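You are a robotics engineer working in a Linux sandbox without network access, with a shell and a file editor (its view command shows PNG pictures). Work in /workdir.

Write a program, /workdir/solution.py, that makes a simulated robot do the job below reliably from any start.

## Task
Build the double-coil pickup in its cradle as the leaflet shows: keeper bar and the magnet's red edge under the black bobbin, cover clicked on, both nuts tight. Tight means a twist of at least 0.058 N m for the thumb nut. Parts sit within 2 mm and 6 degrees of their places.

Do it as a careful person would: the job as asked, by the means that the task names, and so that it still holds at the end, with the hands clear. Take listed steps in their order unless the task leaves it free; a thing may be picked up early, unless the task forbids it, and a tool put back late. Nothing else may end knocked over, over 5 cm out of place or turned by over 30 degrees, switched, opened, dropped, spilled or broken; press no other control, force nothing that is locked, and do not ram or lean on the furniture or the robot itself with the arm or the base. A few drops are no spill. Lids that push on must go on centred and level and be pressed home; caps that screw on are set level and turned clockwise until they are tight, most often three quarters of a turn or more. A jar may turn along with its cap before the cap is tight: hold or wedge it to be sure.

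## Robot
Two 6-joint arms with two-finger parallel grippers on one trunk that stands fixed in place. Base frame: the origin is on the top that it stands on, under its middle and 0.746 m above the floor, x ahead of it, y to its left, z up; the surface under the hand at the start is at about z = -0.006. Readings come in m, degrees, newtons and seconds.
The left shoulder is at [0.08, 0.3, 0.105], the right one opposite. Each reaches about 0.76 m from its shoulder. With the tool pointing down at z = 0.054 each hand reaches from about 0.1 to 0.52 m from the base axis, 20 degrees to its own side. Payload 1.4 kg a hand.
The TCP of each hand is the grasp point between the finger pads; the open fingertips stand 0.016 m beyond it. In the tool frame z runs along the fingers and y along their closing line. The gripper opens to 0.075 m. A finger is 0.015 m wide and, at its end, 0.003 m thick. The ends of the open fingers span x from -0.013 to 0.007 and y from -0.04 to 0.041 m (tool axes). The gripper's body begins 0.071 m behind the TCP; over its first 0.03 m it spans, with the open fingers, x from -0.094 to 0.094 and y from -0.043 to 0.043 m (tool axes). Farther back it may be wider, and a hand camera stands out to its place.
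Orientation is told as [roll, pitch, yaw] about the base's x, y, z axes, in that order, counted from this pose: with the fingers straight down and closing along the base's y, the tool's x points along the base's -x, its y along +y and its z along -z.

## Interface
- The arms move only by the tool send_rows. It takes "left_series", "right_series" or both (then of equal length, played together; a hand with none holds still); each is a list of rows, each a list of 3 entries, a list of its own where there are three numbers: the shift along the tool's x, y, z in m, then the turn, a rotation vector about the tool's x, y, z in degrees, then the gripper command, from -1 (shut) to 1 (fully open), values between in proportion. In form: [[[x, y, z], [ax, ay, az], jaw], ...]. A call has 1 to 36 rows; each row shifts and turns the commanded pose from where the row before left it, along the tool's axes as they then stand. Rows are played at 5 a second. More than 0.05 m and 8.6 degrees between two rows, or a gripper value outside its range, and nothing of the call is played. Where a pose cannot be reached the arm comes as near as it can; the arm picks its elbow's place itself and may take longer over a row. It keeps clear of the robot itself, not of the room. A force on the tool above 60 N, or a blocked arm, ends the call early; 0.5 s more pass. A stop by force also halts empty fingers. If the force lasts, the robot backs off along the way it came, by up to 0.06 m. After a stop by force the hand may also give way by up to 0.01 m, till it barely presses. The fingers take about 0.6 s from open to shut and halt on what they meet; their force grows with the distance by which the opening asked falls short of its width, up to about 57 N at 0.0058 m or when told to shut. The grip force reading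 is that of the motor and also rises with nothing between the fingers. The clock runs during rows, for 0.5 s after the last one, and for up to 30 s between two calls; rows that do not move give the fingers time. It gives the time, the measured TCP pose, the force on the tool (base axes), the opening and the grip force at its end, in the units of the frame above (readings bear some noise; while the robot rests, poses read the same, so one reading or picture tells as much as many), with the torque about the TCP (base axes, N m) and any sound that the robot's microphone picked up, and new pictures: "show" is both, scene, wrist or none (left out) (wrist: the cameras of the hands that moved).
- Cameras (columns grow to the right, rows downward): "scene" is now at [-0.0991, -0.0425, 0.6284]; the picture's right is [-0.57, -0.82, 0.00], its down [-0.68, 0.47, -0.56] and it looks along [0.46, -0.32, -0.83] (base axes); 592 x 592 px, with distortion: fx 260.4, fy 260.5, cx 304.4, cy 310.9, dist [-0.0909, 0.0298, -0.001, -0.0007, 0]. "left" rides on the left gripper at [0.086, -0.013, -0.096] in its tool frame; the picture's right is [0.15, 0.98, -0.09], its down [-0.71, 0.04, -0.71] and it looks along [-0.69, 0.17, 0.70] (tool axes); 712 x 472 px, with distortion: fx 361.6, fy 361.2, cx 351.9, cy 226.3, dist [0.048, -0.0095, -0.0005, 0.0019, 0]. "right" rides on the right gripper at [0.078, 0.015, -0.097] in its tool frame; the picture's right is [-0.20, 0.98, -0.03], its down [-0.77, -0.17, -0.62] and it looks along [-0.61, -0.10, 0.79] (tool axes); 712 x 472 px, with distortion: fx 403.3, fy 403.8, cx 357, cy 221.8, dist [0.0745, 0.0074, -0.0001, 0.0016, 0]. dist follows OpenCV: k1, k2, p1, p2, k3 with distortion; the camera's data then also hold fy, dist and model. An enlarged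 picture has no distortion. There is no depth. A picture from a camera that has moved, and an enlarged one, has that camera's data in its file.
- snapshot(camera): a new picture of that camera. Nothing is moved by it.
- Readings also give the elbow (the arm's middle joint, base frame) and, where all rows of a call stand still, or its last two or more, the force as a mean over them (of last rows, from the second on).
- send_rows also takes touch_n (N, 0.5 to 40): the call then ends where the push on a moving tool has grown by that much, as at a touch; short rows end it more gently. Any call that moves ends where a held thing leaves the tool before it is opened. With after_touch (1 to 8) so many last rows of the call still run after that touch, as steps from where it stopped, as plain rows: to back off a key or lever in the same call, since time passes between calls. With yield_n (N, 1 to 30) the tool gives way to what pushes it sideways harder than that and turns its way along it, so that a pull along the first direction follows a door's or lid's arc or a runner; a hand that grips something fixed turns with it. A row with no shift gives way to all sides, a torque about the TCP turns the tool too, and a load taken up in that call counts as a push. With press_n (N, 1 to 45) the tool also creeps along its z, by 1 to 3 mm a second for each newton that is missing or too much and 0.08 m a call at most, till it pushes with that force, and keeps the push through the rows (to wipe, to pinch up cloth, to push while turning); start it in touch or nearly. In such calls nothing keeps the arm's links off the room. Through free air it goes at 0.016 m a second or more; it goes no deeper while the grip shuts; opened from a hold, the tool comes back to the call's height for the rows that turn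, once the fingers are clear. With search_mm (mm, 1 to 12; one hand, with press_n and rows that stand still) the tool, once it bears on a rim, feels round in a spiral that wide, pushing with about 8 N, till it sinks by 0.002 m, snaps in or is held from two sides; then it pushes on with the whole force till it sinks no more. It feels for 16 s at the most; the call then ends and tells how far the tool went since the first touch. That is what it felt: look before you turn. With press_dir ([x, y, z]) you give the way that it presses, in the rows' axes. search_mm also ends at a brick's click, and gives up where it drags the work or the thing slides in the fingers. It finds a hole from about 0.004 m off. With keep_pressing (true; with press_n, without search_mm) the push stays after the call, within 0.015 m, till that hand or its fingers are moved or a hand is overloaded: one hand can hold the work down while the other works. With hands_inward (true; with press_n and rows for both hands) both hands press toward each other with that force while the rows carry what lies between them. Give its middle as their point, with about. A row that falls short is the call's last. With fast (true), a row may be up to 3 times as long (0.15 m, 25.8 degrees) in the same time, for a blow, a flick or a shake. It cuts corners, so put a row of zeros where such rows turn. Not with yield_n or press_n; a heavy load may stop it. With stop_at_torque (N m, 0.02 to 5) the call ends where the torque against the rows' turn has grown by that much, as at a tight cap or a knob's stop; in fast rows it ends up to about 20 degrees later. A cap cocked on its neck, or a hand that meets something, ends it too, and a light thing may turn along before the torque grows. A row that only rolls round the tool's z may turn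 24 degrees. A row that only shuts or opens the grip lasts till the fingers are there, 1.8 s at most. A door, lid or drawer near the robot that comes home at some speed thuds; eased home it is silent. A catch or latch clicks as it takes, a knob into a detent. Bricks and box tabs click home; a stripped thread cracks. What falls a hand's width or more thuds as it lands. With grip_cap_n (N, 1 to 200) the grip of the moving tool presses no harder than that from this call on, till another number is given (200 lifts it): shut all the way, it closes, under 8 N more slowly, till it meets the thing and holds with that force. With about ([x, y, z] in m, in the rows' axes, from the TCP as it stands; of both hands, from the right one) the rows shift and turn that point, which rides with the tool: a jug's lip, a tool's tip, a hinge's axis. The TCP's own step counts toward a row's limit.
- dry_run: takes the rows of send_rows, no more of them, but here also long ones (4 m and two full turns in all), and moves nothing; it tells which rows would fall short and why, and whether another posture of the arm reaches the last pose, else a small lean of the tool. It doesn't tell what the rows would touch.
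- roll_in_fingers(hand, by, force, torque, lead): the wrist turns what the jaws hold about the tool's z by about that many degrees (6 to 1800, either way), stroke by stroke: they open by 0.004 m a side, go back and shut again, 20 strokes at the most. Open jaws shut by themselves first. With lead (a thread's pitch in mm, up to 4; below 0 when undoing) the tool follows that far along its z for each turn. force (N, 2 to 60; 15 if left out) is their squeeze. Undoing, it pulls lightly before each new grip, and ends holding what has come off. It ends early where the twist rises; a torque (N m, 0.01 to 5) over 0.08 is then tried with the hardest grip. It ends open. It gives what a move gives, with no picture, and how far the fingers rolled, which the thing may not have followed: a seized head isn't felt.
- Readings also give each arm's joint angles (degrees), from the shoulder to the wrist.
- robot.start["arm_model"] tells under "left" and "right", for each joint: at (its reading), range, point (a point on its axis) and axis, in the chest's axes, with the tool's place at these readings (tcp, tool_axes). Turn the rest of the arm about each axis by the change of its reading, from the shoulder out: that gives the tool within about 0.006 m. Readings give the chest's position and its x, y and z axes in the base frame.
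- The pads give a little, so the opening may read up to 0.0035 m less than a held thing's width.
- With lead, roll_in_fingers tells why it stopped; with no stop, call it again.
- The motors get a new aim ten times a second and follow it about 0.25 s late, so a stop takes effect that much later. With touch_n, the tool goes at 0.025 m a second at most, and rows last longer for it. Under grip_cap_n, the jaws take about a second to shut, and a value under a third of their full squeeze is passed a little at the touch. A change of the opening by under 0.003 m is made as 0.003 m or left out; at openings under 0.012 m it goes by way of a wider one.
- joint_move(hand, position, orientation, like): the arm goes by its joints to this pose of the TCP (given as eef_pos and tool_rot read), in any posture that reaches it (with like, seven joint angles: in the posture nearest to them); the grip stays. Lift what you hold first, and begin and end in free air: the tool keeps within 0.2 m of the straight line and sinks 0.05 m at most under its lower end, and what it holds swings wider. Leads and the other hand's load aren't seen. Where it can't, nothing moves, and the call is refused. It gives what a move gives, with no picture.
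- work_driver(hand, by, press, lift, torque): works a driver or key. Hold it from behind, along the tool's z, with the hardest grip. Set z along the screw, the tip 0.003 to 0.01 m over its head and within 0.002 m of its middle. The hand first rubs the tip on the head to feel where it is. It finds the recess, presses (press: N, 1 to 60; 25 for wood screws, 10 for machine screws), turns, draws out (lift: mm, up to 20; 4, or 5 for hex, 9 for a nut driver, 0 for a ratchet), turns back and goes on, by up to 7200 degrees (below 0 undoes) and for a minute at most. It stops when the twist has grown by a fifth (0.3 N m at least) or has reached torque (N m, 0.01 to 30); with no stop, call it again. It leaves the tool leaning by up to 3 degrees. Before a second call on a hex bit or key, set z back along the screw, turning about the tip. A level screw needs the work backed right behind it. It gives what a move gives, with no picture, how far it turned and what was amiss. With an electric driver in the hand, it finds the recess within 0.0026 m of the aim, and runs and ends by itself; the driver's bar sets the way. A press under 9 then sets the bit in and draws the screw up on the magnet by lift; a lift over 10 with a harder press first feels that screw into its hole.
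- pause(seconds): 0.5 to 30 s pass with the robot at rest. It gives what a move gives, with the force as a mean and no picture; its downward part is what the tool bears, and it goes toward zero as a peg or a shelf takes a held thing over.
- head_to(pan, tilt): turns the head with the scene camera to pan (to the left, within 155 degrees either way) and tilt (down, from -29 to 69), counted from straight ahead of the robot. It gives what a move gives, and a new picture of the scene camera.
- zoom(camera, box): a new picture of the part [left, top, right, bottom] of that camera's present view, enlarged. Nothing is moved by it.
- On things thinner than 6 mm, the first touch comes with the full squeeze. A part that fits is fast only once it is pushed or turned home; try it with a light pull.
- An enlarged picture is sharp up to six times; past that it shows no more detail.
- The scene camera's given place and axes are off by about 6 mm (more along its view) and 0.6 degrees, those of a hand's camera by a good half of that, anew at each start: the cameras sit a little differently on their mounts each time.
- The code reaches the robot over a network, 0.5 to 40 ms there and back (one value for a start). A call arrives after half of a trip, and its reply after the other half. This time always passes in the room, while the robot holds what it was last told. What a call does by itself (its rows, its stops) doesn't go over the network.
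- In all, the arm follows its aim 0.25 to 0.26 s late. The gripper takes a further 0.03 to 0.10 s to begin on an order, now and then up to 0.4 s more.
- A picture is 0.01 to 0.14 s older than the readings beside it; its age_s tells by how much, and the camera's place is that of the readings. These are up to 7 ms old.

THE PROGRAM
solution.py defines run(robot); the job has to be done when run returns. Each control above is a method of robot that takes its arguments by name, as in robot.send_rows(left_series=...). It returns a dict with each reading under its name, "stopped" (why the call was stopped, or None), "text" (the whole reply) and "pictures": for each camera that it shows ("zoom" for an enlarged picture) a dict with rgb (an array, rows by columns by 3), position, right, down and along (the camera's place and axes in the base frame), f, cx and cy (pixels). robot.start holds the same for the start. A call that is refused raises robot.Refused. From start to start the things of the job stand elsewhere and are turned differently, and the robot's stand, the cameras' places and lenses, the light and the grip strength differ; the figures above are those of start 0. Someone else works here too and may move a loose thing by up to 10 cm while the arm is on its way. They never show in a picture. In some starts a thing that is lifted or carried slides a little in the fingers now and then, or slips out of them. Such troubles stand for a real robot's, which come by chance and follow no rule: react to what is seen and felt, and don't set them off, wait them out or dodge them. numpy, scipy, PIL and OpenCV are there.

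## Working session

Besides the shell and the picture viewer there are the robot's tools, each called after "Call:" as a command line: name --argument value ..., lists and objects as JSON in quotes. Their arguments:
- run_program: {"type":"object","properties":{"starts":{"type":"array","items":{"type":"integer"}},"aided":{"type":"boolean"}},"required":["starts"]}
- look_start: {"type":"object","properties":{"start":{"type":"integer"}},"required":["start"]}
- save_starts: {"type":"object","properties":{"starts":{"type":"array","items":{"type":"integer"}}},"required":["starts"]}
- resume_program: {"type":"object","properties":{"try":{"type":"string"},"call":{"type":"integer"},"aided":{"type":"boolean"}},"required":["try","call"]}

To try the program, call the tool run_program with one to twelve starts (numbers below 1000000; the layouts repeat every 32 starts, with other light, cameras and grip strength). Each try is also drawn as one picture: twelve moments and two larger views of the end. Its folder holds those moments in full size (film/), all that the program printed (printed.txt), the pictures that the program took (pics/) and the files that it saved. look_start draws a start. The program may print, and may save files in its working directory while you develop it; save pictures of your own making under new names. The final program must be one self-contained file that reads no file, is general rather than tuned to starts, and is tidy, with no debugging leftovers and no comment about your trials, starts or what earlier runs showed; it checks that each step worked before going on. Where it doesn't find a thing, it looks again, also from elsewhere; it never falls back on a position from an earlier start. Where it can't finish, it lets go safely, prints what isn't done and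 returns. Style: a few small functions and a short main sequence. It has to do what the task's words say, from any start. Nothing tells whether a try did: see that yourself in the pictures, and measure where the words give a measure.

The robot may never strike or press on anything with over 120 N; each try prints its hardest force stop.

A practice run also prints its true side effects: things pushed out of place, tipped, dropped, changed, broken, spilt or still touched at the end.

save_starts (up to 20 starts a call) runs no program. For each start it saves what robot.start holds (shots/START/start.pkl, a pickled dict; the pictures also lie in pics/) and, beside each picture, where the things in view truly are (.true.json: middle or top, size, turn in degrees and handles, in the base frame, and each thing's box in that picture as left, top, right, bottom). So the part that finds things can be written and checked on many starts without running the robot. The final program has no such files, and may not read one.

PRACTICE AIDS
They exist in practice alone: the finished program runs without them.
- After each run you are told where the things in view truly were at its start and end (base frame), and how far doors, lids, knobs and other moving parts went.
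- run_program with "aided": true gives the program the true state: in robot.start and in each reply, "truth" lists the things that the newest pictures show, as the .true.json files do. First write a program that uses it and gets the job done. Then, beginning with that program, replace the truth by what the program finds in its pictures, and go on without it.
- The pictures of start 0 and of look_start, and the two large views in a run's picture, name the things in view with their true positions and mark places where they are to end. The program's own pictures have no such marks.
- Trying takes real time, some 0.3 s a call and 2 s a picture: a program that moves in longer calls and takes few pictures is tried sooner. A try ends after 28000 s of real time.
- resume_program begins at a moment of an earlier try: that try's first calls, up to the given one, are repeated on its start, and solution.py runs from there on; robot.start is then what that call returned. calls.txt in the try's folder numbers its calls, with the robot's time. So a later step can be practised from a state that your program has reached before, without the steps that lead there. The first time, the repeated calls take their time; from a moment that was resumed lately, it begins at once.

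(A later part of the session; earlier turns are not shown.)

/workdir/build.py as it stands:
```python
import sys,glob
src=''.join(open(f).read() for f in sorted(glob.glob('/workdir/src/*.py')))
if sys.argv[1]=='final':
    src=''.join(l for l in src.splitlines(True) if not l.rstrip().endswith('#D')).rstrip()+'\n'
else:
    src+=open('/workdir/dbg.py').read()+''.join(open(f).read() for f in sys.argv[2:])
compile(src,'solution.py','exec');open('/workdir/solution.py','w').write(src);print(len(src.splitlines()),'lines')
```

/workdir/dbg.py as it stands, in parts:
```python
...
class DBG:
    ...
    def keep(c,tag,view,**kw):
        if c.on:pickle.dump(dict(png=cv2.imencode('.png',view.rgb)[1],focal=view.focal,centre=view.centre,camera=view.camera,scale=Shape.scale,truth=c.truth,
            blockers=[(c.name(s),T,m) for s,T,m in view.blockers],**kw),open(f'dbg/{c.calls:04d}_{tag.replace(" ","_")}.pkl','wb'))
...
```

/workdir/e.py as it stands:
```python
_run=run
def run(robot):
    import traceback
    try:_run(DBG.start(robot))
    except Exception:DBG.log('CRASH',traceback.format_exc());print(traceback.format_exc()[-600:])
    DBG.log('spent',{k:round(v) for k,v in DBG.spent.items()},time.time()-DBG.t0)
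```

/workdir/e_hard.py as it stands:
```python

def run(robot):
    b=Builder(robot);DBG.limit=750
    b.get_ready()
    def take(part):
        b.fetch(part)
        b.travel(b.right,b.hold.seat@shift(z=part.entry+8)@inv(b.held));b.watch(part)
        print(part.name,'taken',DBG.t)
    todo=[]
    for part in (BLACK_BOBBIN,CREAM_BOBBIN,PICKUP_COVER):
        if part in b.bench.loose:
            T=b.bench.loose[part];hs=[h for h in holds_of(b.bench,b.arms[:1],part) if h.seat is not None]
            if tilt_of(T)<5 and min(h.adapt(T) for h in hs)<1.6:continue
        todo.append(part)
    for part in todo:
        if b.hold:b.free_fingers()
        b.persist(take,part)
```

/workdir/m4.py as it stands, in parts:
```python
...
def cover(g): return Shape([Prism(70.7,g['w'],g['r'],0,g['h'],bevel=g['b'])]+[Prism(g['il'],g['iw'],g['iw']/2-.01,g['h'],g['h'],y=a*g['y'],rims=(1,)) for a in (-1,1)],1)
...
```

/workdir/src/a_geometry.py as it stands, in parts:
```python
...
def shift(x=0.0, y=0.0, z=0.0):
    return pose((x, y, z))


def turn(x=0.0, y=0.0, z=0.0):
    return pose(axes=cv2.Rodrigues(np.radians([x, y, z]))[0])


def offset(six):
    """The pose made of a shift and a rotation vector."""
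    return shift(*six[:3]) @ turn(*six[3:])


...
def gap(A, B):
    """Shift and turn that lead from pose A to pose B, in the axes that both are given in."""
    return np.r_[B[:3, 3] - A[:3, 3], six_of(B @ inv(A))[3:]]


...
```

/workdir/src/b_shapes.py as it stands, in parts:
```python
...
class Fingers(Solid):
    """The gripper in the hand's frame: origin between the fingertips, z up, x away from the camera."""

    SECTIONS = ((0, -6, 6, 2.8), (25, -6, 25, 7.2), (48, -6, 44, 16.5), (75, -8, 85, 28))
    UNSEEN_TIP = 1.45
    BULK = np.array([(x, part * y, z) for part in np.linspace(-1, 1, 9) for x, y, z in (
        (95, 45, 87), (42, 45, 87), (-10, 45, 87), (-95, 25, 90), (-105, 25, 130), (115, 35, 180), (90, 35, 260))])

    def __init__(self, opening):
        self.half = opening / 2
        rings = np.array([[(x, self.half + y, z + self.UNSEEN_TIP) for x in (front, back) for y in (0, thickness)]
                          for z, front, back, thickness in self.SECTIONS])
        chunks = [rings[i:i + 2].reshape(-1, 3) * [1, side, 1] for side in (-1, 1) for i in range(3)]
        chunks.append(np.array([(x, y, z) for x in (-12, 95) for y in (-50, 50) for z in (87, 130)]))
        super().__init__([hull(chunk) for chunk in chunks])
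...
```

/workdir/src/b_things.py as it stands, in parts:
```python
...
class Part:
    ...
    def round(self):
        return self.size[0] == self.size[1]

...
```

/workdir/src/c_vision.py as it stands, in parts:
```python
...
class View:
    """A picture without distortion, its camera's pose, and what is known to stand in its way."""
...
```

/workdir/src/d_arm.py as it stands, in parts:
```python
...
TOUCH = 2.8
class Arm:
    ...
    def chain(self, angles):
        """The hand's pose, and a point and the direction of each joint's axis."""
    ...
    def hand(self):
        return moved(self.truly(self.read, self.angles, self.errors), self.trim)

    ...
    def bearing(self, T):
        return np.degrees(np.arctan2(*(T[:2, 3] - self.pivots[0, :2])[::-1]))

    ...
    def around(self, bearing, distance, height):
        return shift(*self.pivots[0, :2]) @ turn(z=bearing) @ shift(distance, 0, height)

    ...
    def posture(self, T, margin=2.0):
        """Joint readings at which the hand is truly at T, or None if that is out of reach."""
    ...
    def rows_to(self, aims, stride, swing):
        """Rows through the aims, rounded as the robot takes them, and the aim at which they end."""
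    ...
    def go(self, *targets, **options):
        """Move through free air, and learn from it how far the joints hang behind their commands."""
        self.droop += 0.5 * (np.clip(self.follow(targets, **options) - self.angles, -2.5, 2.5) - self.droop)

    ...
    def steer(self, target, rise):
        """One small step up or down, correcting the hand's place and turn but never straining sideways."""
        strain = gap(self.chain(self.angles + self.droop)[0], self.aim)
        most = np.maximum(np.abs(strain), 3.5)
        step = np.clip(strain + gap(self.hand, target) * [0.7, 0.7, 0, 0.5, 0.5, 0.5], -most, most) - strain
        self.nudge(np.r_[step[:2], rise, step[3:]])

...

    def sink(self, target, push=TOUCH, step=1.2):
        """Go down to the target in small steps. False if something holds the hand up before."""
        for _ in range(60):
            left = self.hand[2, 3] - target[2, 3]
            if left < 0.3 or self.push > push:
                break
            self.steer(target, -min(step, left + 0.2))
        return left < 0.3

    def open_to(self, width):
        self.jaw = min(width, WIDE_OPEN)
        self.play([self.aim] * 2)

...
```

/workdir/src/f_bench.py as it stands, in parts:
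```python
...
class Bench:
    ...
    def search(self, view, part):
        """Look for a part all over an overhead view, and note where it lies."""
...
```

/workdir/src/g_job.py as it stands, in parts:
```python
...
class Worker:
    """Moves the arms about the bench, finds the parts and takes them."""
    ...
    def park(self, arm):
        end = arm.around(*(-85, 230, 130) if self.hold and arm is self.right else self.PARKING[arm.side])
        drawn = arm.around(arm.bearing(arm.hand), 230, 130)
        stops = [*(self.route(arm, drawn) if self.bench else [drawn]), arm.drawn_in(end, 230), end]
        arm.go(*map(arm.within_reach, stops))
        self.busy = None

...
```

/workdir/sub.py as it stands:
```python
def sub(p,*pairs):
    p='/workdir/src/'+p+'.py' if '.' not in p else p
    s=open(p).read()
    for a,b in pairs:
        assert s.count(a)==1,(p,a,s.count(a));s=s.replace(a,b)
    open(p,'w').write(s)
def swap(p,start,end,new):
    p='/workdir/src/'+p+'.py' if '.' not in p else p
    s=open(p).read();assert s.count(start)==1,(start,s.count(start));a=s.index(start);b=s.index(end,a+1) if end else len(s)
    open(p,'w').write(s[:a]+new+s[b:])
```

```bash
cd /workdir && ./M 107 121 125; ./M 78 58 63; ./M 88 77 88 | awk 'NR<4||NR%3==0'; ./M 88 168 178| awk 'NR<4||NR%3==0'; ls runs/029_start94/film | head -20
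```

```text
121 [138.2 -10.5 11.6 -4 35.4 12.2] lag [1.8 -0.3 2.4 -0.1 -0.4 -0.1] F [0.5 -1.6 0.7] w 65.5 23.9
122 [138.2 -10.6 11.7 -4.1 35.4 12.2] lag [1.9 -0.6 4.4 -0.2 -0.5 -0.1] F [0.7 0.5 3.1] w 65.5 24.0
123 [138.1 -10.6 11.6 -4.1 35.4 12.2] lag [1.9 -0.8 6.3 -0.3 -0.6 -0.1] F [-0.1 -2.5 2.6] w 65.5 24.4
124 [137.9 -10.3 11.6 -4.1 35.5 12.1] lag [1.7 -0.8 8.3 -0.4 -0.7 -0.2] F [-2.2 -4.7 4.9] w 65.5 24.1
125 [138.3 -10.3 10.6 -4.1 35.7 12.1] lag [2.2 -0.8 7.4 -0.3 -0.5 -0.2] F [0.4 -0.3 3.3] w 73.5 0.6
58 [128.5 -2 15.4 16.1 32.8 -49.5] lag [2.8 -0.8 -0.9 -0.4 -0.7 -0.2] F [-1.1 0.2 0.7] w 63.5 22.6
59 [121.9 2.4 6.7 15.8 33.6 -49.8] lag [1.1 -1.3 -2.5 -0.5 -0.1 -0.3] F [0.3 -0.4 -0.9] w 63.5 21.9
60 [123.2 3.4 5.7 16 33.5 -49.6] lag [2 -1.1 -1.5 -0.6 -0.3 -0.3] F [0.0 -0.4 -0.6] w 63.5 22.5
61 [122.4 3.3 5.1 16 33.6 -49.3] lag [1.7 -1.3 -0.2 -0.6 -0.3 -0.1] F [-1.2 -1.1 1.0] w 63.5 22.3
62 [122.4 3.9 4.9 16.5 33.5 -49.5] lag [1.6 -0.9 1.7 -0.3 -0.6 -0.3] F [0.7 -2.4 3.2] w 63.5 22.6
63 [122.6 5.1 5.7 16.7 33.8 -49.3] lag [1.9 0.3 2.6 0 -0.4 -0.2] F [0.5 -1.8 2.3] w 71.6 0.1
77 l hand [145.7 -9 8 -21.7 -8 -139.1] lag [0 -0.2 -0.4 0.1 -0.1 -0.1] F [0.5 -0.8 0.9] w 62.9 21.1
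78 l hand [145 -7.4 4.9 -21.8 -7.8 -139.] lag [-0.9 1.1 -1.6 0.2 0 -0.1] F [-0.9 0.6 -0.9] w 62.9 21.9
79 l hand [146 -8.2 3.2 -21.9 -7.6 -138.8] lag [-0.5 1 -1.4 0.3 0.1 -0.] F [-0.6 -0.3 -0.1] w 62.9 22.2
82 l hand [146.6 -8.4 -1.9 -21.7 -7.9 -138.9] lag [-0.3 0.4 -0.5 0.2 0 -0.2] F [0.0 -1.0 -0.1] w 62.9 21.5
85 l hand [146 -11.9 -2.7 -22.1 -8.9 -139.] lag [1.1 -4.1 4.8 -1.2 -0.2 -0.2] F [0.7 0.8 1.7] w 62.9 21.1
88 l hand [146.8 -14.5 -2.2 -21.9 -9 -138.9] lag [2.6 -6.8 9.3 -2 -0.5 -0.1] F [-0.8 0.7 0.6] w 71.0 0.1
168 [119.2 46.4 2.7 22 -31.5 67.4] lag [0.2 -1.3 -0.9 -0.2 0 0.1] F [-0.8 -0.6 -0.4] w 62.9 21.5
169 [119 47.1 1.8 21.8 -31.6 67.1] lag [0.4 -0.8 0.1 -0.2 -0.1 -0.1] F [0.6 -0.9 0.4] w 62.9 21.4
170 [118.2 46.9 -0.1 21.9 -31.6 67.1] lag [-0.1 -0.6 0.2 -0.1 0 -0.2] F [1.0 0.6 1.0] w 62.9 21.3
173 [119.8 50.5 -0.9 22.4 -32.2 67.3] lag [2.2 4.3 5.5 1.3 -0.6 0.] F [0.1 -0.9 1.0] w 62.9 21.8
176 [120.9 56.8 -1.4 22.4 -32.2 67.1] lag [3.4 10.6 11.1 2.6 -1.1 -0.2] F [-0.1 -1.1 2.1] w 62.9 21.9
00_0s.png
01_10s.png
02_30s.png
03_41s.png
04_53s.png
05_66s.png
06_112s.png
07_125s.png
08_143s.png
09_160s.png
10_180s.png
11_196s.png
```

View /workdir/runs/029_start94/film.png

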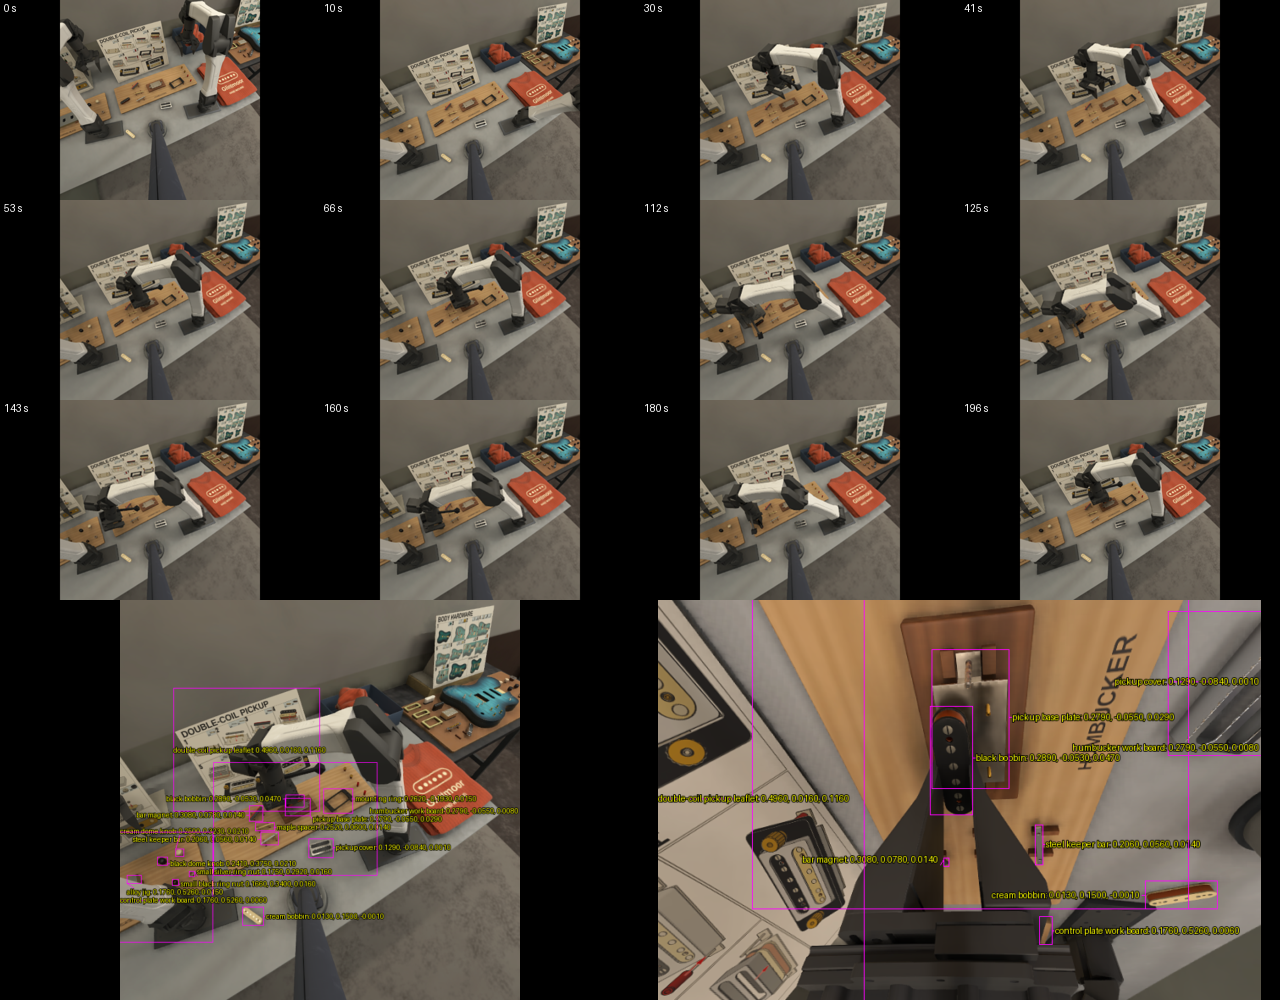

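```bash
cd /workdir && ./P <<'E'
from sub import *
sub('b_shapes',("""        (95, 45, 87), (42, 45, 87), (-10, 45, 87), (-95, 25, 90), (-105, 25, 130), (115, 35, 180), (90, 35, 260))])""",
"""        (45, 45, 34), (57, 45, 43), (70, 45, 52), (82, 45, 61), (95, 45, 70), (115, 35, 180), (90, 35, 260),
        (-10, 45, 87), (-65, 25, 88), (-80, 25, 88), (-95, 25, 88), (-105, 25, 130))])"""))
swap('d_arm','    def sink(','    def open_to(','''    def sink(self, target, push=TOUCH, step=1.2):
        """Go down to the target in small steps. False if something holds the hand up before."""
        for _ in range(60):
            left, lag = self.hand[2, 3] - target[2, 3], gap(self.aim, self.read)[2]
            if left < 0.3 or self.push > push or lag > push * (1 + push / 25):
                break
            self.steer(target, -min(step, left + 0.2))
        return left < 0.3

''')
sub('e_hard.py',("<1.6:continue","<1.6 and b.right.bearing(T)<92:continue"))
E
python3 build.py dev e_hard.py e.py
```

```text
1659 lines
```

Call:
run_program --starts '[126,67,76,77,73,81]' --aided true

```text
start 126: the program ran to its end; ended at 351 s after 225 calls; force stops 0; side effects: hb bobbin cream is still touched; picture: runs/030_start126/film.png
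truly, at the start (base frame, m): maple spacer middle [0.252, 0.06, 0.014], turned 93.0 degrees; steel keeper bar middle [0.206, 0.056, 0.014], turned -72.0 degrees; bar magnet middle [0.308, 0.078, 0.014], turned -51.0 degrees; black bobbin middle [0.215, 0.152, 0.012], turned -68.0 degrees; cream bobbin middle [0.013, 0.15, -0.001], turned 40.0 degrees; mounting ring middle [0.262, -0.193, 0.015], turned -70.0 degrees; pickup cover middle [0.129, -0.084, 0.001], turned 87.0 degrees; thumb nut middle [0.339, -0.275, 0.018], turned 132.0 degrees; thumb nut middle [0.38, -0.267, 0.018], turned 69.0 degrees; cream dome knob middle [0.25, 0.323, 0.021], turned -80.0 degrees; black dome knob middle [0.241, 0.375, 0.021], turned -80.0 degrees; small silver ring nut middle [0.175, 0.292, 0.016], turned -80.0 degrees; control plate leaflet middle [0.426, 0.57, 0.116], turned -80.0 degrees; pickup base plate middle [0.279, -0.055, 0.029], turned -80.0 degrees; red t-shirt middle [0.638, -0.436, 0.041], its own corners (two of the hem, then the upper outer ends) [[0.547, -0.46, 0.001], [0.645, -0.415, -0.002], [0.582, -0.577, 0.009], [0.559, -0.389, -0.002]], the middle of its top edge [0.753, -0.448, 0.001], 12% lying open; humbucker work board middle [0.279, -0.055, 0.008], turned -80.0 degrees
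truly, at the end (base frame, m): maple spacer middle [0.252, 0.06, 0.014], turned 93.0 degrees; steel keeper bar middle [0.206, 0.056, 0.014], turned -72.0 degrees; bar magnet middle [0.308, 0.078, 0.014], turned -51.0 degrees; black bobbin middle [0.101, 0.086, -0.001], turned -80.0 degrees; cream bobbin middle [0.266, -0.056, 0.038], turned 101.0 degrees; mounting ring middle [0.262, -0.193, 0.015], turned -70.0 degrees; pickup cover middle [0.129, -0.084, 0.001], turned 87.0 degrees; pickup base plate middle [0.279, -0.056, 0.029], turned -80.0 degrees; humbucker work board middle [0.279, -0.055, 0.008], turned -80.0 degrees; black dome knob middle [0.241, 0.375, 0.021], turned -80.0 degrees; cream dome knob middle [0.25, 0.323, 0.021], turned -80.0 degrees; small black ring nut middle [0.166, 0.34, 0.016], turned -80.0 degrees; small silver ring nut middle [0.175, 0.292, 0.016], turned -80.0 degrees; alloy jig middle [0.176, 0.526, 0.015], turned -80.0 degrees; control plate work board middle [0.176, 0.526, 0.006], turned -80.0 degrees; double-coil pickup leaflet middle [0.496, 0.016, 0.116], turned -78.0 degrees
black bobbin taken 155.9
cream bobbin taken 351.2

start 67: the program ran to its end; ended at 252 s after 103 calls; force stops 0; side effects: none; picture: runs/030_start67/film.png
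truly, at the start (base frame, m): maple spacer middle [0.259, -0.189, 0.015], turned -76.0 degrees; steel keeper bar middle [0.311, -0.177, 0.015], turned 86.0 degrees; bar magnet middle [0.363, -0.177, 0.015], turned 101.0 degrees; black bobbin middle [0.428, -0.026, -0.001], turned 97.0 degrees; cream bobbin middle [0.309, -0.036, 0.012], turned 40.0 degrees; mounting ring middle [0.305, -0.441, 0.016], turned -101.0 degrees; pickup cover middle [0.222, -0.465, 0.001], turned 93.0 degrees; control plate leaflet middle [0.509, 0.313, 0.117], turned -83.0 degrees; alloy jig middle [0.257, 0.282, 0.016], turned -83.0 degrees; control plate work board middle [0.257, 0.282, 0.007], turned -83.0 degrees; folded red t-shirt middle [0.254, -0.781, 0.023], turned -82.0 degrees; folded red t-shirt middle [0.27, -0.774, 0.002], turned -84.0 degrees; black dome knob middle [0.317, 0.121, 0.023], turned -83.0 degrees; brass control plate middle [0.281, 0.482, 0.015], turned -83.0 degrees; large ring nut middle [0.23, 0.14, 0.017], turned -83.0 degrees; cream dome knob middle [0.324, 0.066, 0.023], turned -83.0 degrees
truly, at the end (base frame, m): maple spacer middle [0.259, -0.189, 0.015], turned -76.0 degrees; steel keeper bar middle [0.311, -0.177, 0.015], turned 86.0 degrees; bar magnet middle [0.363, -0.177, 0.015], turned 101.0 degrees; black bobbin middle [0.39, -0.453, 0.015], turned 157.0 degrees; cream bobbin middle [0.309, -0.036, 0.012], turned 40.0 degrees; mounting ring middle [0.305, -0.441, 0.016], turned -101.0 degrees; pickup cover middle [0.222, -0.465, 0.001], turned 93.0 degrees; thumb nut middle [0.424, -0.526, 0.018], turned 27.0 degrees; green tone pot middle [0.188, 0.413, 0.029], turned -83.0 degrees; brass control plate middle [0.281, 0.482, 0.015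], turned -83.0 degrees; pickup base plate middle [0.331, -0.304, 0.031], turned -83.0 degrees; alloy jig middle [0.257, 0.282, 0.016], turned -83.0 degrees; control plate work board middle [0.257, 0.282, 0.007], turned -83.0 degrees; humbucker work board middle [0.331, -0.304, 0.008], turned -83.0 degrees; double-coil pickup leaflet middle [0.599, -0.34, 0.117], turned -94.0 degrees; control plate leaflet middle [0.509, 0.313, 0.117], turned -83.0 degrees
^^^^^^^^^
  File "solution.py", line 1167, in travel
    stops, self.busy = self.route(arm, target @ shift(z=run_in)), arm
                       ~~~~~~~~~~^^^^^^^^^^^^^^^^^^^^^^^^^^^^^^^
  File "solution.py", line 1161, in route
    return max(map(stops, (np.inf, 300, 230, 180) if self.busy else (230, 180)), key=room)
  File "solution.py", line 1154, in stops
    return [arm.within_reach(T) for T in (ends[0], *tops, ends[1])]
            ~~~~~~~~~~~~~~~~^^^
  File "solution.py", line 636, in within_reach
    raise Trouble("a place is out of reach")
<run_path>.Trouble: a place is out of reach

start 76: the program ran to its end; ended at 213 s after 110 calls; force stops 0; side effects: hb cover is still touched; picture: runs/030_start76/film.png
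truly, at the start (base frame, m): maple spacer middle [0.285, -0.217, 0.016], turned -101.0 degrees; steel keeper bar middle [0.232, -0.219, 0.016], turned -82.0 degrees; bar magnet middle [0.342, -0.214, 0.016], turned -100.0 degrees; black bobbin middle [0.512, -0.101, -0.001], turned -167.0 degrees; cream bobbin middle [0.29, -0.074, 0.013], turned 1.0 degrees; mounting ring middle [0.264, -0.487, 0.017], turned -91.0 degrees; height sleeve middle [0.249, -0.584, 0.021], turned -87.0 degrees; height sleeve middle [0.292, -0.582, 0.021], turned -87.0 degrees; pickup cover middle [0.199, -0.52, 0.011], turned 79.0 degrees; thumb nut middle [0.335, -0.579, 0.019], turned -71.0 degrees; thumb nut middle [0.379, -0.577, 0.019], turned 163.0 degrees; control plate leaflet middle [0.521, 0.259, 0.124], turned -87.0 degrees; alloy jig middle [0.268, 0.245, 0.016], turned -87.0 degrees; control plate work board middle [0.268, 0.245, 0.007], turned -87.0 degrees; brass control plate middle [0.306, 0.441, 0.015], turned -87.0 degrees; folded red t-shirt middle [0.19, -0.815, 0.023], turned -86.0 degrees
truly, at the end (base frame, m): maple spacer middle [0.285, -0.217, 0.016], turned -101.0 degrees; steel keeper bar middle [0.232, -0.219, 0.016], turned -82.0 degrees; bar magnet middle [0.342, -0.214, 0.016], turned -100.0 degrees; black bobbin middle [0.095, -0.574, -0.001], turned 93.0 degrees; cream bobbin middle [0.29, -0.074, 0.013], turned 1.0 degrees; mounting ring middle [0.264, -0.487, 0.017], turned -91.0 degrees; pickup cover middle [0.3, -0.343, 0.051], turned -86.0 degrees; pickup base plate middle [0.301, -0.344, 0.031], turned -87.0 degrees; humbucker work board middle [0.301, -0.344, 0.009], turned -87.0 degrees; green tone pot middle [0.209, 0.379, 0.029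], turned -87.0 degrees; blue volume pot middle [0.206, 0.43, 0.029], turned -87.0 degrees; brass control plate middle [0.306, 0.441, 0.015], turned -87.0 degrees; toggle switch middle [0.207, 0.48, 0.032], turned -87.0 degrees; alloy jig middle [0.268, 0.245, 0.016], turned -87.0 degrees; control plate work board middle [0.268, 0.245, 0.007], turned -87.0 degrees; double-coil pickup leaflet middle [0.552, -0.393, 0.124], turned -79.0 degrees
black bobbin taken 160.7
cover taken 212.4

start 77: the program ran to its end; ended at 709 s after 720 calls; force stops 0; side effects: none; picture: runs/030_start77/film.png
truly, at the start (base frame, m): maple spacer middle [0.285, -0.184, 0.018], turned -87.0 degrees; steel keeper bar middle [0.235, -0.186, 0.018], turned -94.0 degrees; bar magnet middle [0.338, -0.181, 0.018], turned -76.0 degrees; black bobbin middle [0.166, -0.051, 0.004], turned 67.0 degrees; cream bobbin middle [0.285, -0.065, 0.015], turned -47.0 degrees; mounting ring middle [0.258, -0.447, 0.019], turned 104.0 degrees; height sleeve middle [0.231, -0.549, 0.024], turned -89.0 degrees; pickup cover middle [0.176, -0.417, 0.012], turned -76.0 degrees; control plate leaflet middle [0.54, 0.281, 0.123], turned -89.0 degrees; alloy jig middle [0.286, 0.278, 0.018], turned -89.0 degrees; control plate work board middle [0.286, 0.278, 0.009], turned -89.0 degrees; folded red t-shirt middle [0.163, -0.777, 0.025], turned -88.0 degrees; folded red t-shirt middle [0.18, -0.772, 0.005], turned -91.0 degrees; brass control plate middle [0.332, 0.468, 0.017], turned -89.0 degrees; black dome knob middle [0.326, 0.117, 0.024], turned -89.0 degrees; large ring nut middle [0.245, 0.145, 0.019], turned -89.0 degrees
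truly, at the end (base frame, m): maple spacer middle [0.285, -0.184, 0.018], turned -87.0 degrees; steel keeper bar middle [0.235, -0.186, 0.018], turned -94.0 degrees; bar magnet middle [0.338, -0.181, 0.018], turned -76.0 degrees; black bobbin middle [0.113, -0.116, 0.004], turned 91.0 degrees; cream bobbin middle [0.285, -0.065, 0.015], turned -47.0 degrees; green tone pot middle [0.234, 0.412, 0.03], turned -89.0 degrees; blue volume pot middle [0.234, 0.461, 0.03], turned -89.0 degrees; brass control plate middle [0.332, 0.468, 0.017], turned -89.0 degrees; toggle switch middle [0.236, 0.511, 0.034], turned -89.0 degrees; alloy jig middle [0.286, 0.278, 0.018], turned -89.0 degrees; control plate work board middle [0.286, 0.278, 0.009], turned -89.0 degrees; small silver ring nut middle [0.246, 0.046, 0.019], turned -89.0 degrees; pickup base plate middle [0.294, -0.312, 0.034], turned -89.0 degrees; humbucker work board middle [0.294, -0.312, 0.011], turned -89.0 degrees; large ring nut middle [0.245, 0.145, 0.019], turned -89.0 degrees; small black ring nut middle [0.246, 0.095, 0.019], turned -89.0 degrees
bot))
        ~~~~^^^^^^^^^^^^^^^^^^
  File "solution.py", line 1653, in run
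    b.persist(take,part)
    ~~~~~~~~~^^^^^^^^^^^
  File "solution.py", line 1504, in persist
    raise trouble
  File "solution.py", line 1500, in persist
    return step(part)
  File "solution.py", line 1642, in take
    b.fetch(part)
    ~~~~~~~^^^^^^
  File "solution.py", line 1365, in fetch
    self.pick(holds[k])
    ~~~~~~~~~^^^^^^^^^^
  File "solution.py", line 1322, in pick
    raise Trouble("the fingers do not get down to the " + part.name)
<run_path>.Trouble: the fingers do not get down to the black bobbin

start 73: the program ran to its end; ended at 156 s after 75 calls; force stops 0; side effects: hb cover is still touched; picture: runs/030_start73/film.png
truly, at the start (base frame, m): maple spacer middle [0.221, -0.193, 0.02], turned 83.0 degrees; steel keeper bar middle [0.278, -0.201, 0.02], turned 89.0 degrees; bar magnet middle [0.331, -0.213, 0.02], turned -114.0 degrees; black bobbin middle [0.223, -0.086, 0.017], turned 76.0 degrees; cream bobbin middle [0.342, -0.052, 0.017], turned 81.0 degrees; mounting ring middle [0.191, -0.471, 0.021], turned -114.0 degrees; pickup cover middle [0.375, -0.361, 0.013], turned -99.0 degrees; alloy jig middle [0.355, 0.25, 0.021], turned -99.0 degrees; control plate work board middle [0.355, 0.25, 0.011], turned -99.0 degrees; green tone pot middle [0.323, 0.405, 0.034], turned -99.0 degrees; pickup base plate middle [0.261, -0.332, 0.036], turned -99.0 degrees; humbucker work board middle [0.261, -0.332, 0.012], turned -99.0 degrees; brass control plate middle [0.44, 0.448, 0.02], turned -99.0 degrees; double-coil pickup leaflet middle [0.51, -0.453, 0.12], turned -97.0 degrees; blue volume pot middle [0.332, 0.459, 0.034], turned -99.0 degrees; control plate leaflet middle [0.605, 0.21, 0.12], turned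 -99.0 degrees
truly, at the end (base frame, m): maple spacer middle [0.221, -0.193, 0.02], turned 83.0 degrees; steel keeper bar middle [0.278, -0.201, 0.02], turned 89.0 degrees; bar magnet middle [0.331, -0.213, 0.02], turned -114.0 degrees; black bobbin middle [0.223, -0.086, 0.017], turned 76.0 degrees; cream bobbin middle [0.342, -0.052, 0.017], turned 81.0 degrees; mounting ring middle [0.191, -0.471, 0.021], turned -114.0 degrees; pickup cover middle [0.261, -0.332, 0.06], turned 81.0 degrees; pickup base plate middle [0.262, -0.333, 0.036], turned -99.0 degrees; humbucker work board middle [0.261, -0.332, 0.012], turned -99.0 degrees; green tone pot middle [0.323, 0.405, 0.034], turned -99.0 degrees; blue volume pot middle [0.332, 0.459, 0.034], turned -99.0 degrees; toggle switch middle [0.344, 0.512, 0.039], turned -99.0 degrees; alloy jig middle [0.355, 0.25, 0.021], turned -99.0 degrees; control plate work board middle [0.355, 0.25, 0.011], turned -99.0 degrees; brass control plate middle [0.44, 0.448, 0.02], turned -99.0 degrees; double-coil pickup leaflet middle [0.51, -0.453, 0.12], turned -97.0 degrees
cover taken 156.1

start 81: the program ran to its end; ended at 224 s after 84 calls; force stops 0; side effects: hb cover is still touched; picture: runs/030_start81/film.png
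truly, at the start (base frame, m): maple spacer middle [0.196, -0.245, 0.024], turned 65.0 degrees; steel keeper bar middle [0.252, -0.262, 0.024], turned 83.0 degrees; bar magnet middle [0.312, -0.27, 0.024], turned -111.0 degrees; black bobbin middle [0.239, -0.158, 0.021], turned 90.0 degrees; cream bobbin middle [0.336, -0.142, 0.021], turned 73.0 degrees; mounting ring middle [0.166, -0.531, 0.025], turned 67.0 degrees; pickup cover middle [0.065, -0.535, 0.016], turned 153.0 degrees; thumb nut middle [0.213, -0.647, 0.027], turned -69.0 degrees; brass control plate middle [0.42, 0.376, 0.022], turned -100.0 degrees; blue volume pot middle [0.316, 0.388, 0.037], turned -100.0 degrees; alloy jig middle [0.336, 0.187, 0.024], turned -100.0 degrees; control plate work board middle [0.336, 0.187, 0.014], turned -100.0 degrees; toggle switch middle [0.328, 0.439, 0.041], turned -100.0 degrees; double-coil pickup leaflet middle [0.507, -0.471, 0.143], turned -106.0 degrees; pickup base plate middle [0.234, -0.394, 0.041], turned -100.0 degrees; humbucker work board middle [0.234, -0.394, 0.016], turned -100.0 degrees
truly, at the end (base frame, m): maple spacer middle [0.196, -0.245, 0.024], turned 65.0 degrees; steel keeper bar middle [0.252, -0.262, 0.024], turned 83.0 degrees; bar magnet middle [0.312, -0.27, 0.024], turned -111.0 degrees; black bobbin middle [0.239, -0.158, 0.021], turned 90.0 degrees; cream bobbin middle [0.336, -0.142, 0.021], turned 73.0 degrees; mounting ring middle [0.166, -0.531, 0.025], turned 67.0 degrees; pickup cover middle [0.233, -0.393, 0.064], turned -100.0 degrees; pickup base plate middle [0.234, -0.394, 0.041], turned -100.0 degrees; humbucker work board middle [0.234, -0.394, 0.016], turned -100.0 degrees; blue volume pot middle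 [0.316, 0.388, 0.037], turned -100.0 degrees; green tone pot middle [0.307, 0.337, 0.037], turned -100.0 degrees; toggle switch middle [0.328, 0.439, 0.041], turned -100.0 degrees; brass control plate middle [0.42, 0.376, 0.022], turned -100.0 degrees; alloy jig middle [0.336, 0.187, 0.024], turned -100.0 degrees; control plate work board middle [0.336, 0.187, 0.014], turned -100.0 degrees; double-coil pickup leaflet middle [0.507, -0.471, 0.143], turned -106.0 degrees
cover taken 223.9
```

```bash
cd /workdir
for s in 126 67 77; do echo == $s; ./S $s | head -22; done
```

```text
== 126
43 PLAN black 2 right spare 10 lean 18.02 [-94 -151 -23 0 0 150]
46 hover black 0.84 [-0.5 0.5 -0.9 -0.5 0.2 0.3] tilt 0.56
64 laid [-0.3 0.5 0.6 0.3 0.2 0] 2.06
66 PLAN black 0 right spare 10 lean 0.0 None
69 hover black 0.86 [-0.4 0.4 0.7 -0.1 0.3 0.5] tilt 0.27
99 laid [-0.3 0.7 0.1 0.2 -0.2 -0] 1.12
101 PLAN cream 0 right spare 10 lean 0.11 None
103 TEXT send_rows right hand out of reach, approached as far as the arm can: row 2 (row 2: the arm would meet the other
104 hover cream 0.84 [-0.8 0.1 0.3 -0.3 -0.1 0.1] tilt 0.3
105 TEXT send_rows right hand out of reach, approached as far as the arm can: row 1 (row 1: the arm would meet the other
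108 TEXT send_rows right hand out of reach, approached as far as the arm can: row 1 (row 1: the arm would meet the other
111 TEXT send_rows right hand out of reach, approached as far as the arm can: row 4 (row 4: the arm would meet the other
112 TEXT send_rows right hand out of reach, approached as far as the arm can: row 1 (row 1: the arm would meet the other
113 TEXT send_rows right hand out of reach, approached as far as the arm can: row 1 (row 1: the arm would meet the other
114 TEXT send_rows right hand out of reach, approached as far as the arm can: row 1 (row 1: the arm would meet the other
115 TEXT send_rows right hand out of reach, approached as far as the arm can: row 1 (row 1: the arm would meet the other
116 TEXT send_rows right hand out of reach, approached as far as the arm can: row 1 (row 1: the arm would meet the other
117 TEXT send_rows right hand out of reach, approached as far as the arm can: row 1 (row 1: the arm would meet the other
118 TEXT send_rows right hand out of reach, approached as far as the arm can: row 1 (row 1: the arm would meet the other
119 TEXT send_rows right hand out of reach, approached as far as the arm can: row 1 (row 1: the arm would meet the other
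120 TEXT send_rows right hand out of reach, approached as far as the arm can: row 1 (row 1: the arm would meet the other
121 TEXT send_rows right hand out of reach, approached as far as the arm can: row 1 (row 1: the arm would meet the other
== 67
45 PLAN black 62 right spare 10 lean 0.09 [155 39 1 174 -47 -0]
48 hover black 0.79 [0.2 2 1.4 0 -0.1 -0.2] tilt 179.98
66 laid [0.4 0.3 1 -0.4 -0.2 0.1] 0.8
68 PLAN black 58 right spare 10 lean 36.0 [150 41 2 97 56 41]
71 hover black 0.77 [-1 0.1 0.1 0.2 0.5 0.2] tilt 179.49
87 laid [0.1 -1 1.4 -0.4 0 -0.1] 0.69
89 PLAN black 48 right spare 10 lean 36.0 [153 40 -7 16 9 59]
89 TROUBLE a place is out of reach
91 PLAN black 48 right spare 10 lean 36.0 [153 40 -7 16 9 59]
91 TROUBLE a place is out of reach
93 PLAN black 48 right spare 10 lean 36.0 [153 40 -7 16 9 59]
93 TROUBLE a place is out of reach
95 PLAN black 48 right spare 10 lean 36.0 [153 40 -7 16 9 59]
95 TROUBLE a place is out of reach
97 PLAN black 48 right spare 10 lean 36.0 [153 40 -7 16 9 59]
97 TROUBLE a place is out of reach
99 PLAN black 48 right spare 10 lean 36.0 [153 40 -7 16 9 59]
99 TROUBLE a place is out of reach
101 PLAN black 48 right spare 10 lean 36.0 [153 40 -7 16 9 59]
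101 TROUBLE a place is out of reach
103 PLAN black 48 right spare 10 lean 36.0 [153 40 -7 16 9 59]
103 TROUBLE a place is out of reach
== 77
44 PLAN black 52 right spare 10 lean 0.27 [-197 -172 -15 90 0 0]
47 hover black 0.76 [-0.5 -0.4 1 0.1 0.3 -0] tilt 89.93
64 laid [-0.5 0.2 0.8 0.1 0.2 0.2] 3.98
66 PLAN black 49 right spare 10 lean 36.0 [-216 -159 -21 0 28 178]
67 TEXT send_rows right hand out of reach, approached as far as the arm can: row 21 (row 21: the arm would meet the robo
68 TEXT send_rows right hand out of reach, approached as far as the arm can: row 1 (row 1: the arm would meet the robot'
69 hover black 0.77 [0.5 0.4 0.6 0 -0.2 0.4] tilt 90.22
70 TEXT send_rows right hand out of reach, approached as far as the arm can: row 1 (row 1: the arm would meet the robot'
72 TEXT send_rows the right forearm leant on something, up to 6 N
73 TEXT send_rows right hand out of reach, approached as far as the arm can: row 1 (row 1: the arm would meet the robot'
74 TEXT send_rows right hand out of reach, approached as far as the arm can: row 1 (row 1: the arm would meet the robot'
75 TEXT send_rows right hand out of reach, approached as far as the arm can: row 1 (row 1: the arm would meet the robot'
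76 TEXT send_rows right hand out of reach, approached as far as the arm can: row 1 (row 1: the arm would meet the robot'
77 TEXT send_rows right hand out of reach, approached as far as the arm can: row 1 (row 1: the arm would meet the robot'
78 TEXT send_rows right hand out of reach, approached as far as the arm can: row 1 (row 1: the arm would meet the robot'
79 TEXT send_rows right hand out of reach, approached as far as the arm can: row 1 (row 1: the arm would meet the robot'
80 TEXT send_rows right hand out of reach, approached as far as the arm can: row 1 (row 1: the arm would meet the robot'
81 TEXT send_rows right hand out of reach, approached as far as the arm can: row 1 (row 1: the arm would meet the robot'
82 TEXT send_rows right hand out of reach, approached as far as the arm can: row 1 (row 1: the arm would meet the robot'
83 TEXT send_rows right hand out of reach, approached as far as the arm can: row 1 (row 1: the arm would meet the robot'
84 TEXT send_rows right hand out of reach, approached as far as the arm can: row 1 (row 1: the arm would meet the robot'
85 TEXT send_rows right hand out of reach, approached as far as the arm can: row 1 (row 1: the arm would meet the robot'
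```

```bash
cd /workdir; for s in 126 77; do echo == $s; ./L $s TEXT 400 | sed -E 's/^\[[^]]*\] TEXT send_rows //; s/row [0-9]+/row/g; s/short by.*//; s/.*arm can: //' | sort | uniq -c | sort -rn | head -6; ./S $s "PLAN|hover|laid|TROUBLE|gripped" | tail -n +4 | head -12; done; ./M 77 67 73; ./M 126 102 106
```

```text
== 126
     42 row (row: the arm would meet the other arm; 
     33 stops so far: 1
      3 row (row: the arm would meet the robot's body; 
      1 stops so far: 1 | stopped in row (right hand): the arm was blocked (arm near the robot's body); the commanded pose is now the measured one
      1 [81 163s] TEXT snapshot taken
      1 [4 10s] TEXT snapshot taken
64 laid [-0.3 0.5 0.6 0.3 0.2 0] 2.06
66 PLAN black 0 right spare 10 lean 0.0 None
69 hover black 0.86 [-0.4 0.4 0.7 -0.1 0.3 0.5] tilt 0.27
76 gripped 15.8 16.67 [-0.46 -0.19 -0.2 0.19 0.09 -0.01] -0.34
99 laid [-0.3 0.7 0.1 0.2 -0.2 -0] 1.12
101 PLAN cream 0 right spare 10 lean 0.11 None
104 hover cream 0.84 [-0.8 0.1 0.3 -0.3 -0.1 0.1] tilt 0.3
124 TROUBLE the fingers do not get down to the cream
126 PLAN cream 0 right spare 10 lean 0.3 None
129 hover cream 0.77 [1.3 -0.1 -0.5 0.1 0.1 -0.1] tilt 0.24
153 TROUBLE the fingers do not get down to the cream
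155 PLAN cream 2 right spare 10 lean 17.77 [207 -153 -20 6 24 148]
== 77
    623 row (row: the arm would meet the robot's body; 
     14 the right forearm leant on something, up to 4 N
      1 the right forearm leant on something, up to 6 N
      1 [4 10s] TEXT snapshot taken
64 laid [-0.5 0.2 0.8 0.1 0.2 0.2] 3.98
66 PLAN black 49 right spare 10 lean 36.0 [-216 -159 -21 0 28 178]
69 hover black 0.77 [0.5 0.4 0.6 0 -0.2 0.4] tilt 90.22
146 TROUBLE the fingers do not get down to the black
148 PLAN black 49 right spare 10 lean 36.22 [-216 -159 -21 0 28 178]
151 hover black 0.8 [0 0 0.1 -0.1 -0.1 0] tilt 90.33
228 TROUBLE the fingers do not get down to the black
230 PLAN black 49 right spare 10 lean 36.33 [-216 -159 -21 0 28 178]
233 hover black 0.8 [0 0 0 0 0 0] tilt 90.35
310 TROUBLE the fingers do not get down to the black
312 PLAN black 49 right spare 10 lean 36.35 [-216 -159 -21 0 28 178]
315 hover black 0.79 [0 0 0 0 0.1 -0] tilt 90.24
67 [91.9 -151.5 83.3 -25.6 -4.5 108.5] lag [19.3 -39.3 22.2 23.7 8.4 -65.] F [5.2 -2.0 -1.4] w 73.5 0.0
68 [92 -151.5 83.3 -25.6 -4.5 108.5] lag [7.8 -40 44 25.5 9.8 -67.4] F [3.5 -0.8 1.1] w 73.5 0.1
70 [92 -151.5 83.3 -25.6 -4.5 108.5] lag [6.7 -40.3 46.7 26.6 10.8 -68.9] F [4.1 -0.9 0.3] w 73.5 0.0
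72 [92 -151.5 83.3 -25.6 -4.5 108.5] lag [0 0 0 0 0 0.] F [3.5 -0.3 1.3] w 73.5 0.0
73 [92 -151.5 83.3 -25.6 -4.5 108.5] lag [-6.8 -4 3.1 6 4.3 -9.6] F [3.7 -1.4 2.3] w 73.5 0.0
102 [15.5 137.5 54 0.9 -0.2 39.6] lag [0.4 0.4 3.5 0.7 0 0.] F [1.1 -4.9 -0.5] w 74.7 0.1
103 [15.3 137.4 46.9 0.5 0 39.6] lag [1.2 -0.3 19.1 0.7 0 0.1] F [0.6 8.2 1.8] w 74.7 0.0
105 [16 135.9 43.2 0 0.2 39.5] lag [3.3 -2.1 38 0.6 0.2 -0.1] F [0.2 -12.4 -5.1] w 47.4 0.1
```

```bash
cd /workdir && cat > e_probe.py <<'E'
import re
def run(robot):
    w=Worker(robot)
    for a in w.arms:w.park(a)
    arm=w.right
    def probe(arm,tag,poses,vals):
        rows,_=arm.rows_to(poses,2000,360)
        t=robot.dry_run(**{arm.side+'_series':rows[:36]})['text']
        m=re.search(r'row (\d+): ([^;)]*)',t)
        print(tag,(vals[int(m[1])-1],m[2][-24:]) if m else 'free',end=' | ')
    arm.go(arm.around(-100,230,130),arm.around(0,230,100))
    for z in (25,50,90):
        for roll in (-100,-50,0,50,100):
            rs=list(range(230,55,-5));probe(arm,f'z{z} roll{roll}',[arm.around(0,r,z)@turn(z=roll) for r in rs],rs)
        print()
    arm.go(arm.around(50,300,120))
    for r in (220,300,380,450):
        for roll in (-90,0,90):
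            bs=list(range(56,126,2));probe(arm,f'r{r} roll{roll}',[arm.around(b,r,40)@turn(z=roll) for b in bs],bs)
        print()
    arm.go(arm.around(30,250,250)@turn(z=100)@turn(y=-40));robot.snapshot(camera='right')
    arm.go(arm.around(80,120,250)@turn(z=20)@turn(y=-30));robot.snapshot(camera='right')
    print(arm.limits.tolist(),arm.pivots.round().tolist())
E
python3 build.py dev e_probe.py e.py
```

```text
1665 lines
```

Call:
run_program --starts '[67]' --aided true

```text
start 67: the program ran to its end; ended at 17 s after 31 calls; force stops 0; side effects: none; picture: runs/031_start67/film.png
truly, at the start (base frame, m): maple spacer middle [0.259, -0.189, 0.015], turned -76.0 degrees; steel keeper bar middle [0.311, -0.177, 0.015], turned 86.0 degrees; bar magnet middle [0.363, -0.177, 0.015], turned 101.0 degrees; black bobbin middle [0.428, -0.026, -0.001], turned 97.0 degrees; cream bobbin middle [0.309, -0.036, 0.012], turned 40.0 degrees; mounting ring middle [0.305, -0.441, 0.016], turned -101.0 degrees; pickup cover middle [0.222, -0.465, 0.001], turned 93.0 degrees; control plate leaflet middle [0.509, 0.313, 0.117], turned -83.0 degrees; alloy jig middle [0.257, 0.282, 0.016], turned -83.0 degrees; control plate work board middle [0.257, 0.282, 0.007], turned -83.0 degrees; folded red t-shirt middle [0.254, -0.781, 0.023], turned -82.0 degrees; folded red t-shirt middle [0.27, -0.774, 0.002], turned -84.0 degrees; black dome knob middle [0.317, 0.121, 0.023], turned -83.0 degrees; brass control plate middle [0.281, 0.482, 0.015], turned -83.0 degrees; large ring nut middle [0.23, 0.14, 0.017], turned -83.0 degrees; cream dome knob middle [0.324, 0.066, 0.023], turned -83.0 degrees
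truly, at the end (base frame, m): maple spacer middle [0.259, -0.189, 0.015], turned -76.0 degrees; steel keeper bar middle [0.311, -0.177, 0.015], turned 86.0 degrees; bar magnet middle [0.363, -0.177, 0.015], turned 101.0 degrees; black bobbin middle [0.428, -0.026, -0.001], turned 97.0 degrees; cream bobbin middle [0.309, -0.036, 0.012], turned 40.0 degrees; pickup cover middle [0.222, -0.465, 0.001], turned 93.0 degrees; green tone pot middle [0.188, 0.413, 0.029], turned -83.0 degrees; brass control plate middle [0.281, 0.482, 0.015], turned -83.0 degrees; small silver ring nut middle [0.243, 0.038, 0.017], turned -83.0 degrees; alloy jig middle [0.257, 0.282, 0.016], turned -83.0 degrees; control plate work board middle [0.257, 0.282, 0.007], turned -83.0 degrees; cream dome knob middle [0.324, 0.066, 0.023], turned -83.0 degrees; small black ring nut middle [0.237, 0.089, 0.017], turned -83.0 degrees; black dome knob middle [0.317, 0.121, 0.023], turned -83.0 degrees; large ring nut middle [0.23, 0.14, 0.017], turned -83.0 degrees; pickup base plate middle [0.331, -0.304, 0.031], turned -83.0 degrees
z25 roll-100 (130, "ld meet the robot's body") | z25 roll-50 (100, "ld meet the robot's body") | z25 roll0 (150, "ld meet the robot's body") | z25 roll50 (105, "ld meet the robot's body") | z25 roll100 (130, "ld meet the robot's body") | 
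z50 roll-100 (125, "ld meet the robot's body") | z50 roll-50 (100, "ld meet the robot's body") | z50 roll0 (135, "ld meet the robot's body") | z50 roll50 (105, "ld meet the robot's body") | z50 roll100 (120, "ld meet the robot's body") | 
z90 roll-100 (110, "ld meet the robot's body") | z90 roll-50 (95, "ld meet the robot's body") | z90 roll0 (95, "ld meet the robot's body") | z90 roll50 (95, "ld meet the robot's body") | z90 roll100 (110, "ld meet the robot's body") | 
r220 roll-90 (96, "ld meet the robot's body") | r220 roll0 (88, "ld meet the robot's body") | r220 roll90 (82, "ld meet the robot's body") | 
r300 roll-90 (88, "ld meet the robot's body") | r300 roll0 (84, "ld meet the robot's body") | r300 roll90 (82, "ld meet the robot's body") | 
r380 roll-90 (94, "ld meet the robot's body") | r380 roll0 (98, "ld meet the robot's body") | r380 roll90 (88, "ld meet the robot's body") | 
r450 roll-90 (88, "ld meet the robot's body") | r450 roll0 (84, 'would meet the other arm') | r450 roll90 (86, "ld meet the robot's body") | 
~~~^^^^^^^^^^^^^^^^^^^^^^^^^^^^^^^^^^^^^^^^^^^^^^^^
  File "solution.py", line 686, in go
    self.droop += 0.5 * (np.clip(self.follow(targets, **options) - self.angles, -2.5, 2.5) - self.droop)
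                                 ~~~~~~~~~~~^^^^^^^^^^^^^^^^^^^^
  File "solution.py", line 680, in follow
    angles, aims = zip(*self.way_to(targets, 24.0 if options.get("fast") else 8.0))
                        ~~~~~~~~~~~^^^^^^^^^^^^^^^^^^^^^^^^^^^^^^^^^^^^^^^^^^^^^^^
  File "solution.py", line 668, in way_to
    raise Trouble("a place is out of reach")
<run_path>.Trouble: a place is out of reach
```

```bash
cd /workdir && cat > e_probe.py <<'E'
import re
def run(robot):
    w=Worker(robot)
    for a in w.arms:w.park(a)
    arm=w.right;L=w.left
    arm.go(arm.around(-100,230,130),arm.around(0,230,100),arm.around(70,200,110))
    T=offset(np.array([92,-151.5,83.3,-25.6,-4.5,108.5]));q=arm.posture(T);print(q,arm.chain(q)[1].round().tolist(),arm.limits.tolist())
    arm.go(shift(25,0,10)@T)
    for b,r,z,yaw,p in ((0,260,200,-110,-50),(-20,300,230,-110,-50),(-40,200,200,-110,-50),(-90,200,200,-110,-40)):
        T=shift(*L.around(b,r,z)[:3,3])@turn(z=yaw)@turn(y=p)
        if L.posture(T) is None:print('no',b);continue
        L.go(T);v=View(robot.snapshot(camera='left')['pictures']['left']);DBG.keep('mast',v,angles=arm.angles)
E
python3 build.py dev e_probe.py e.py
```

```text
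1654 lines
```

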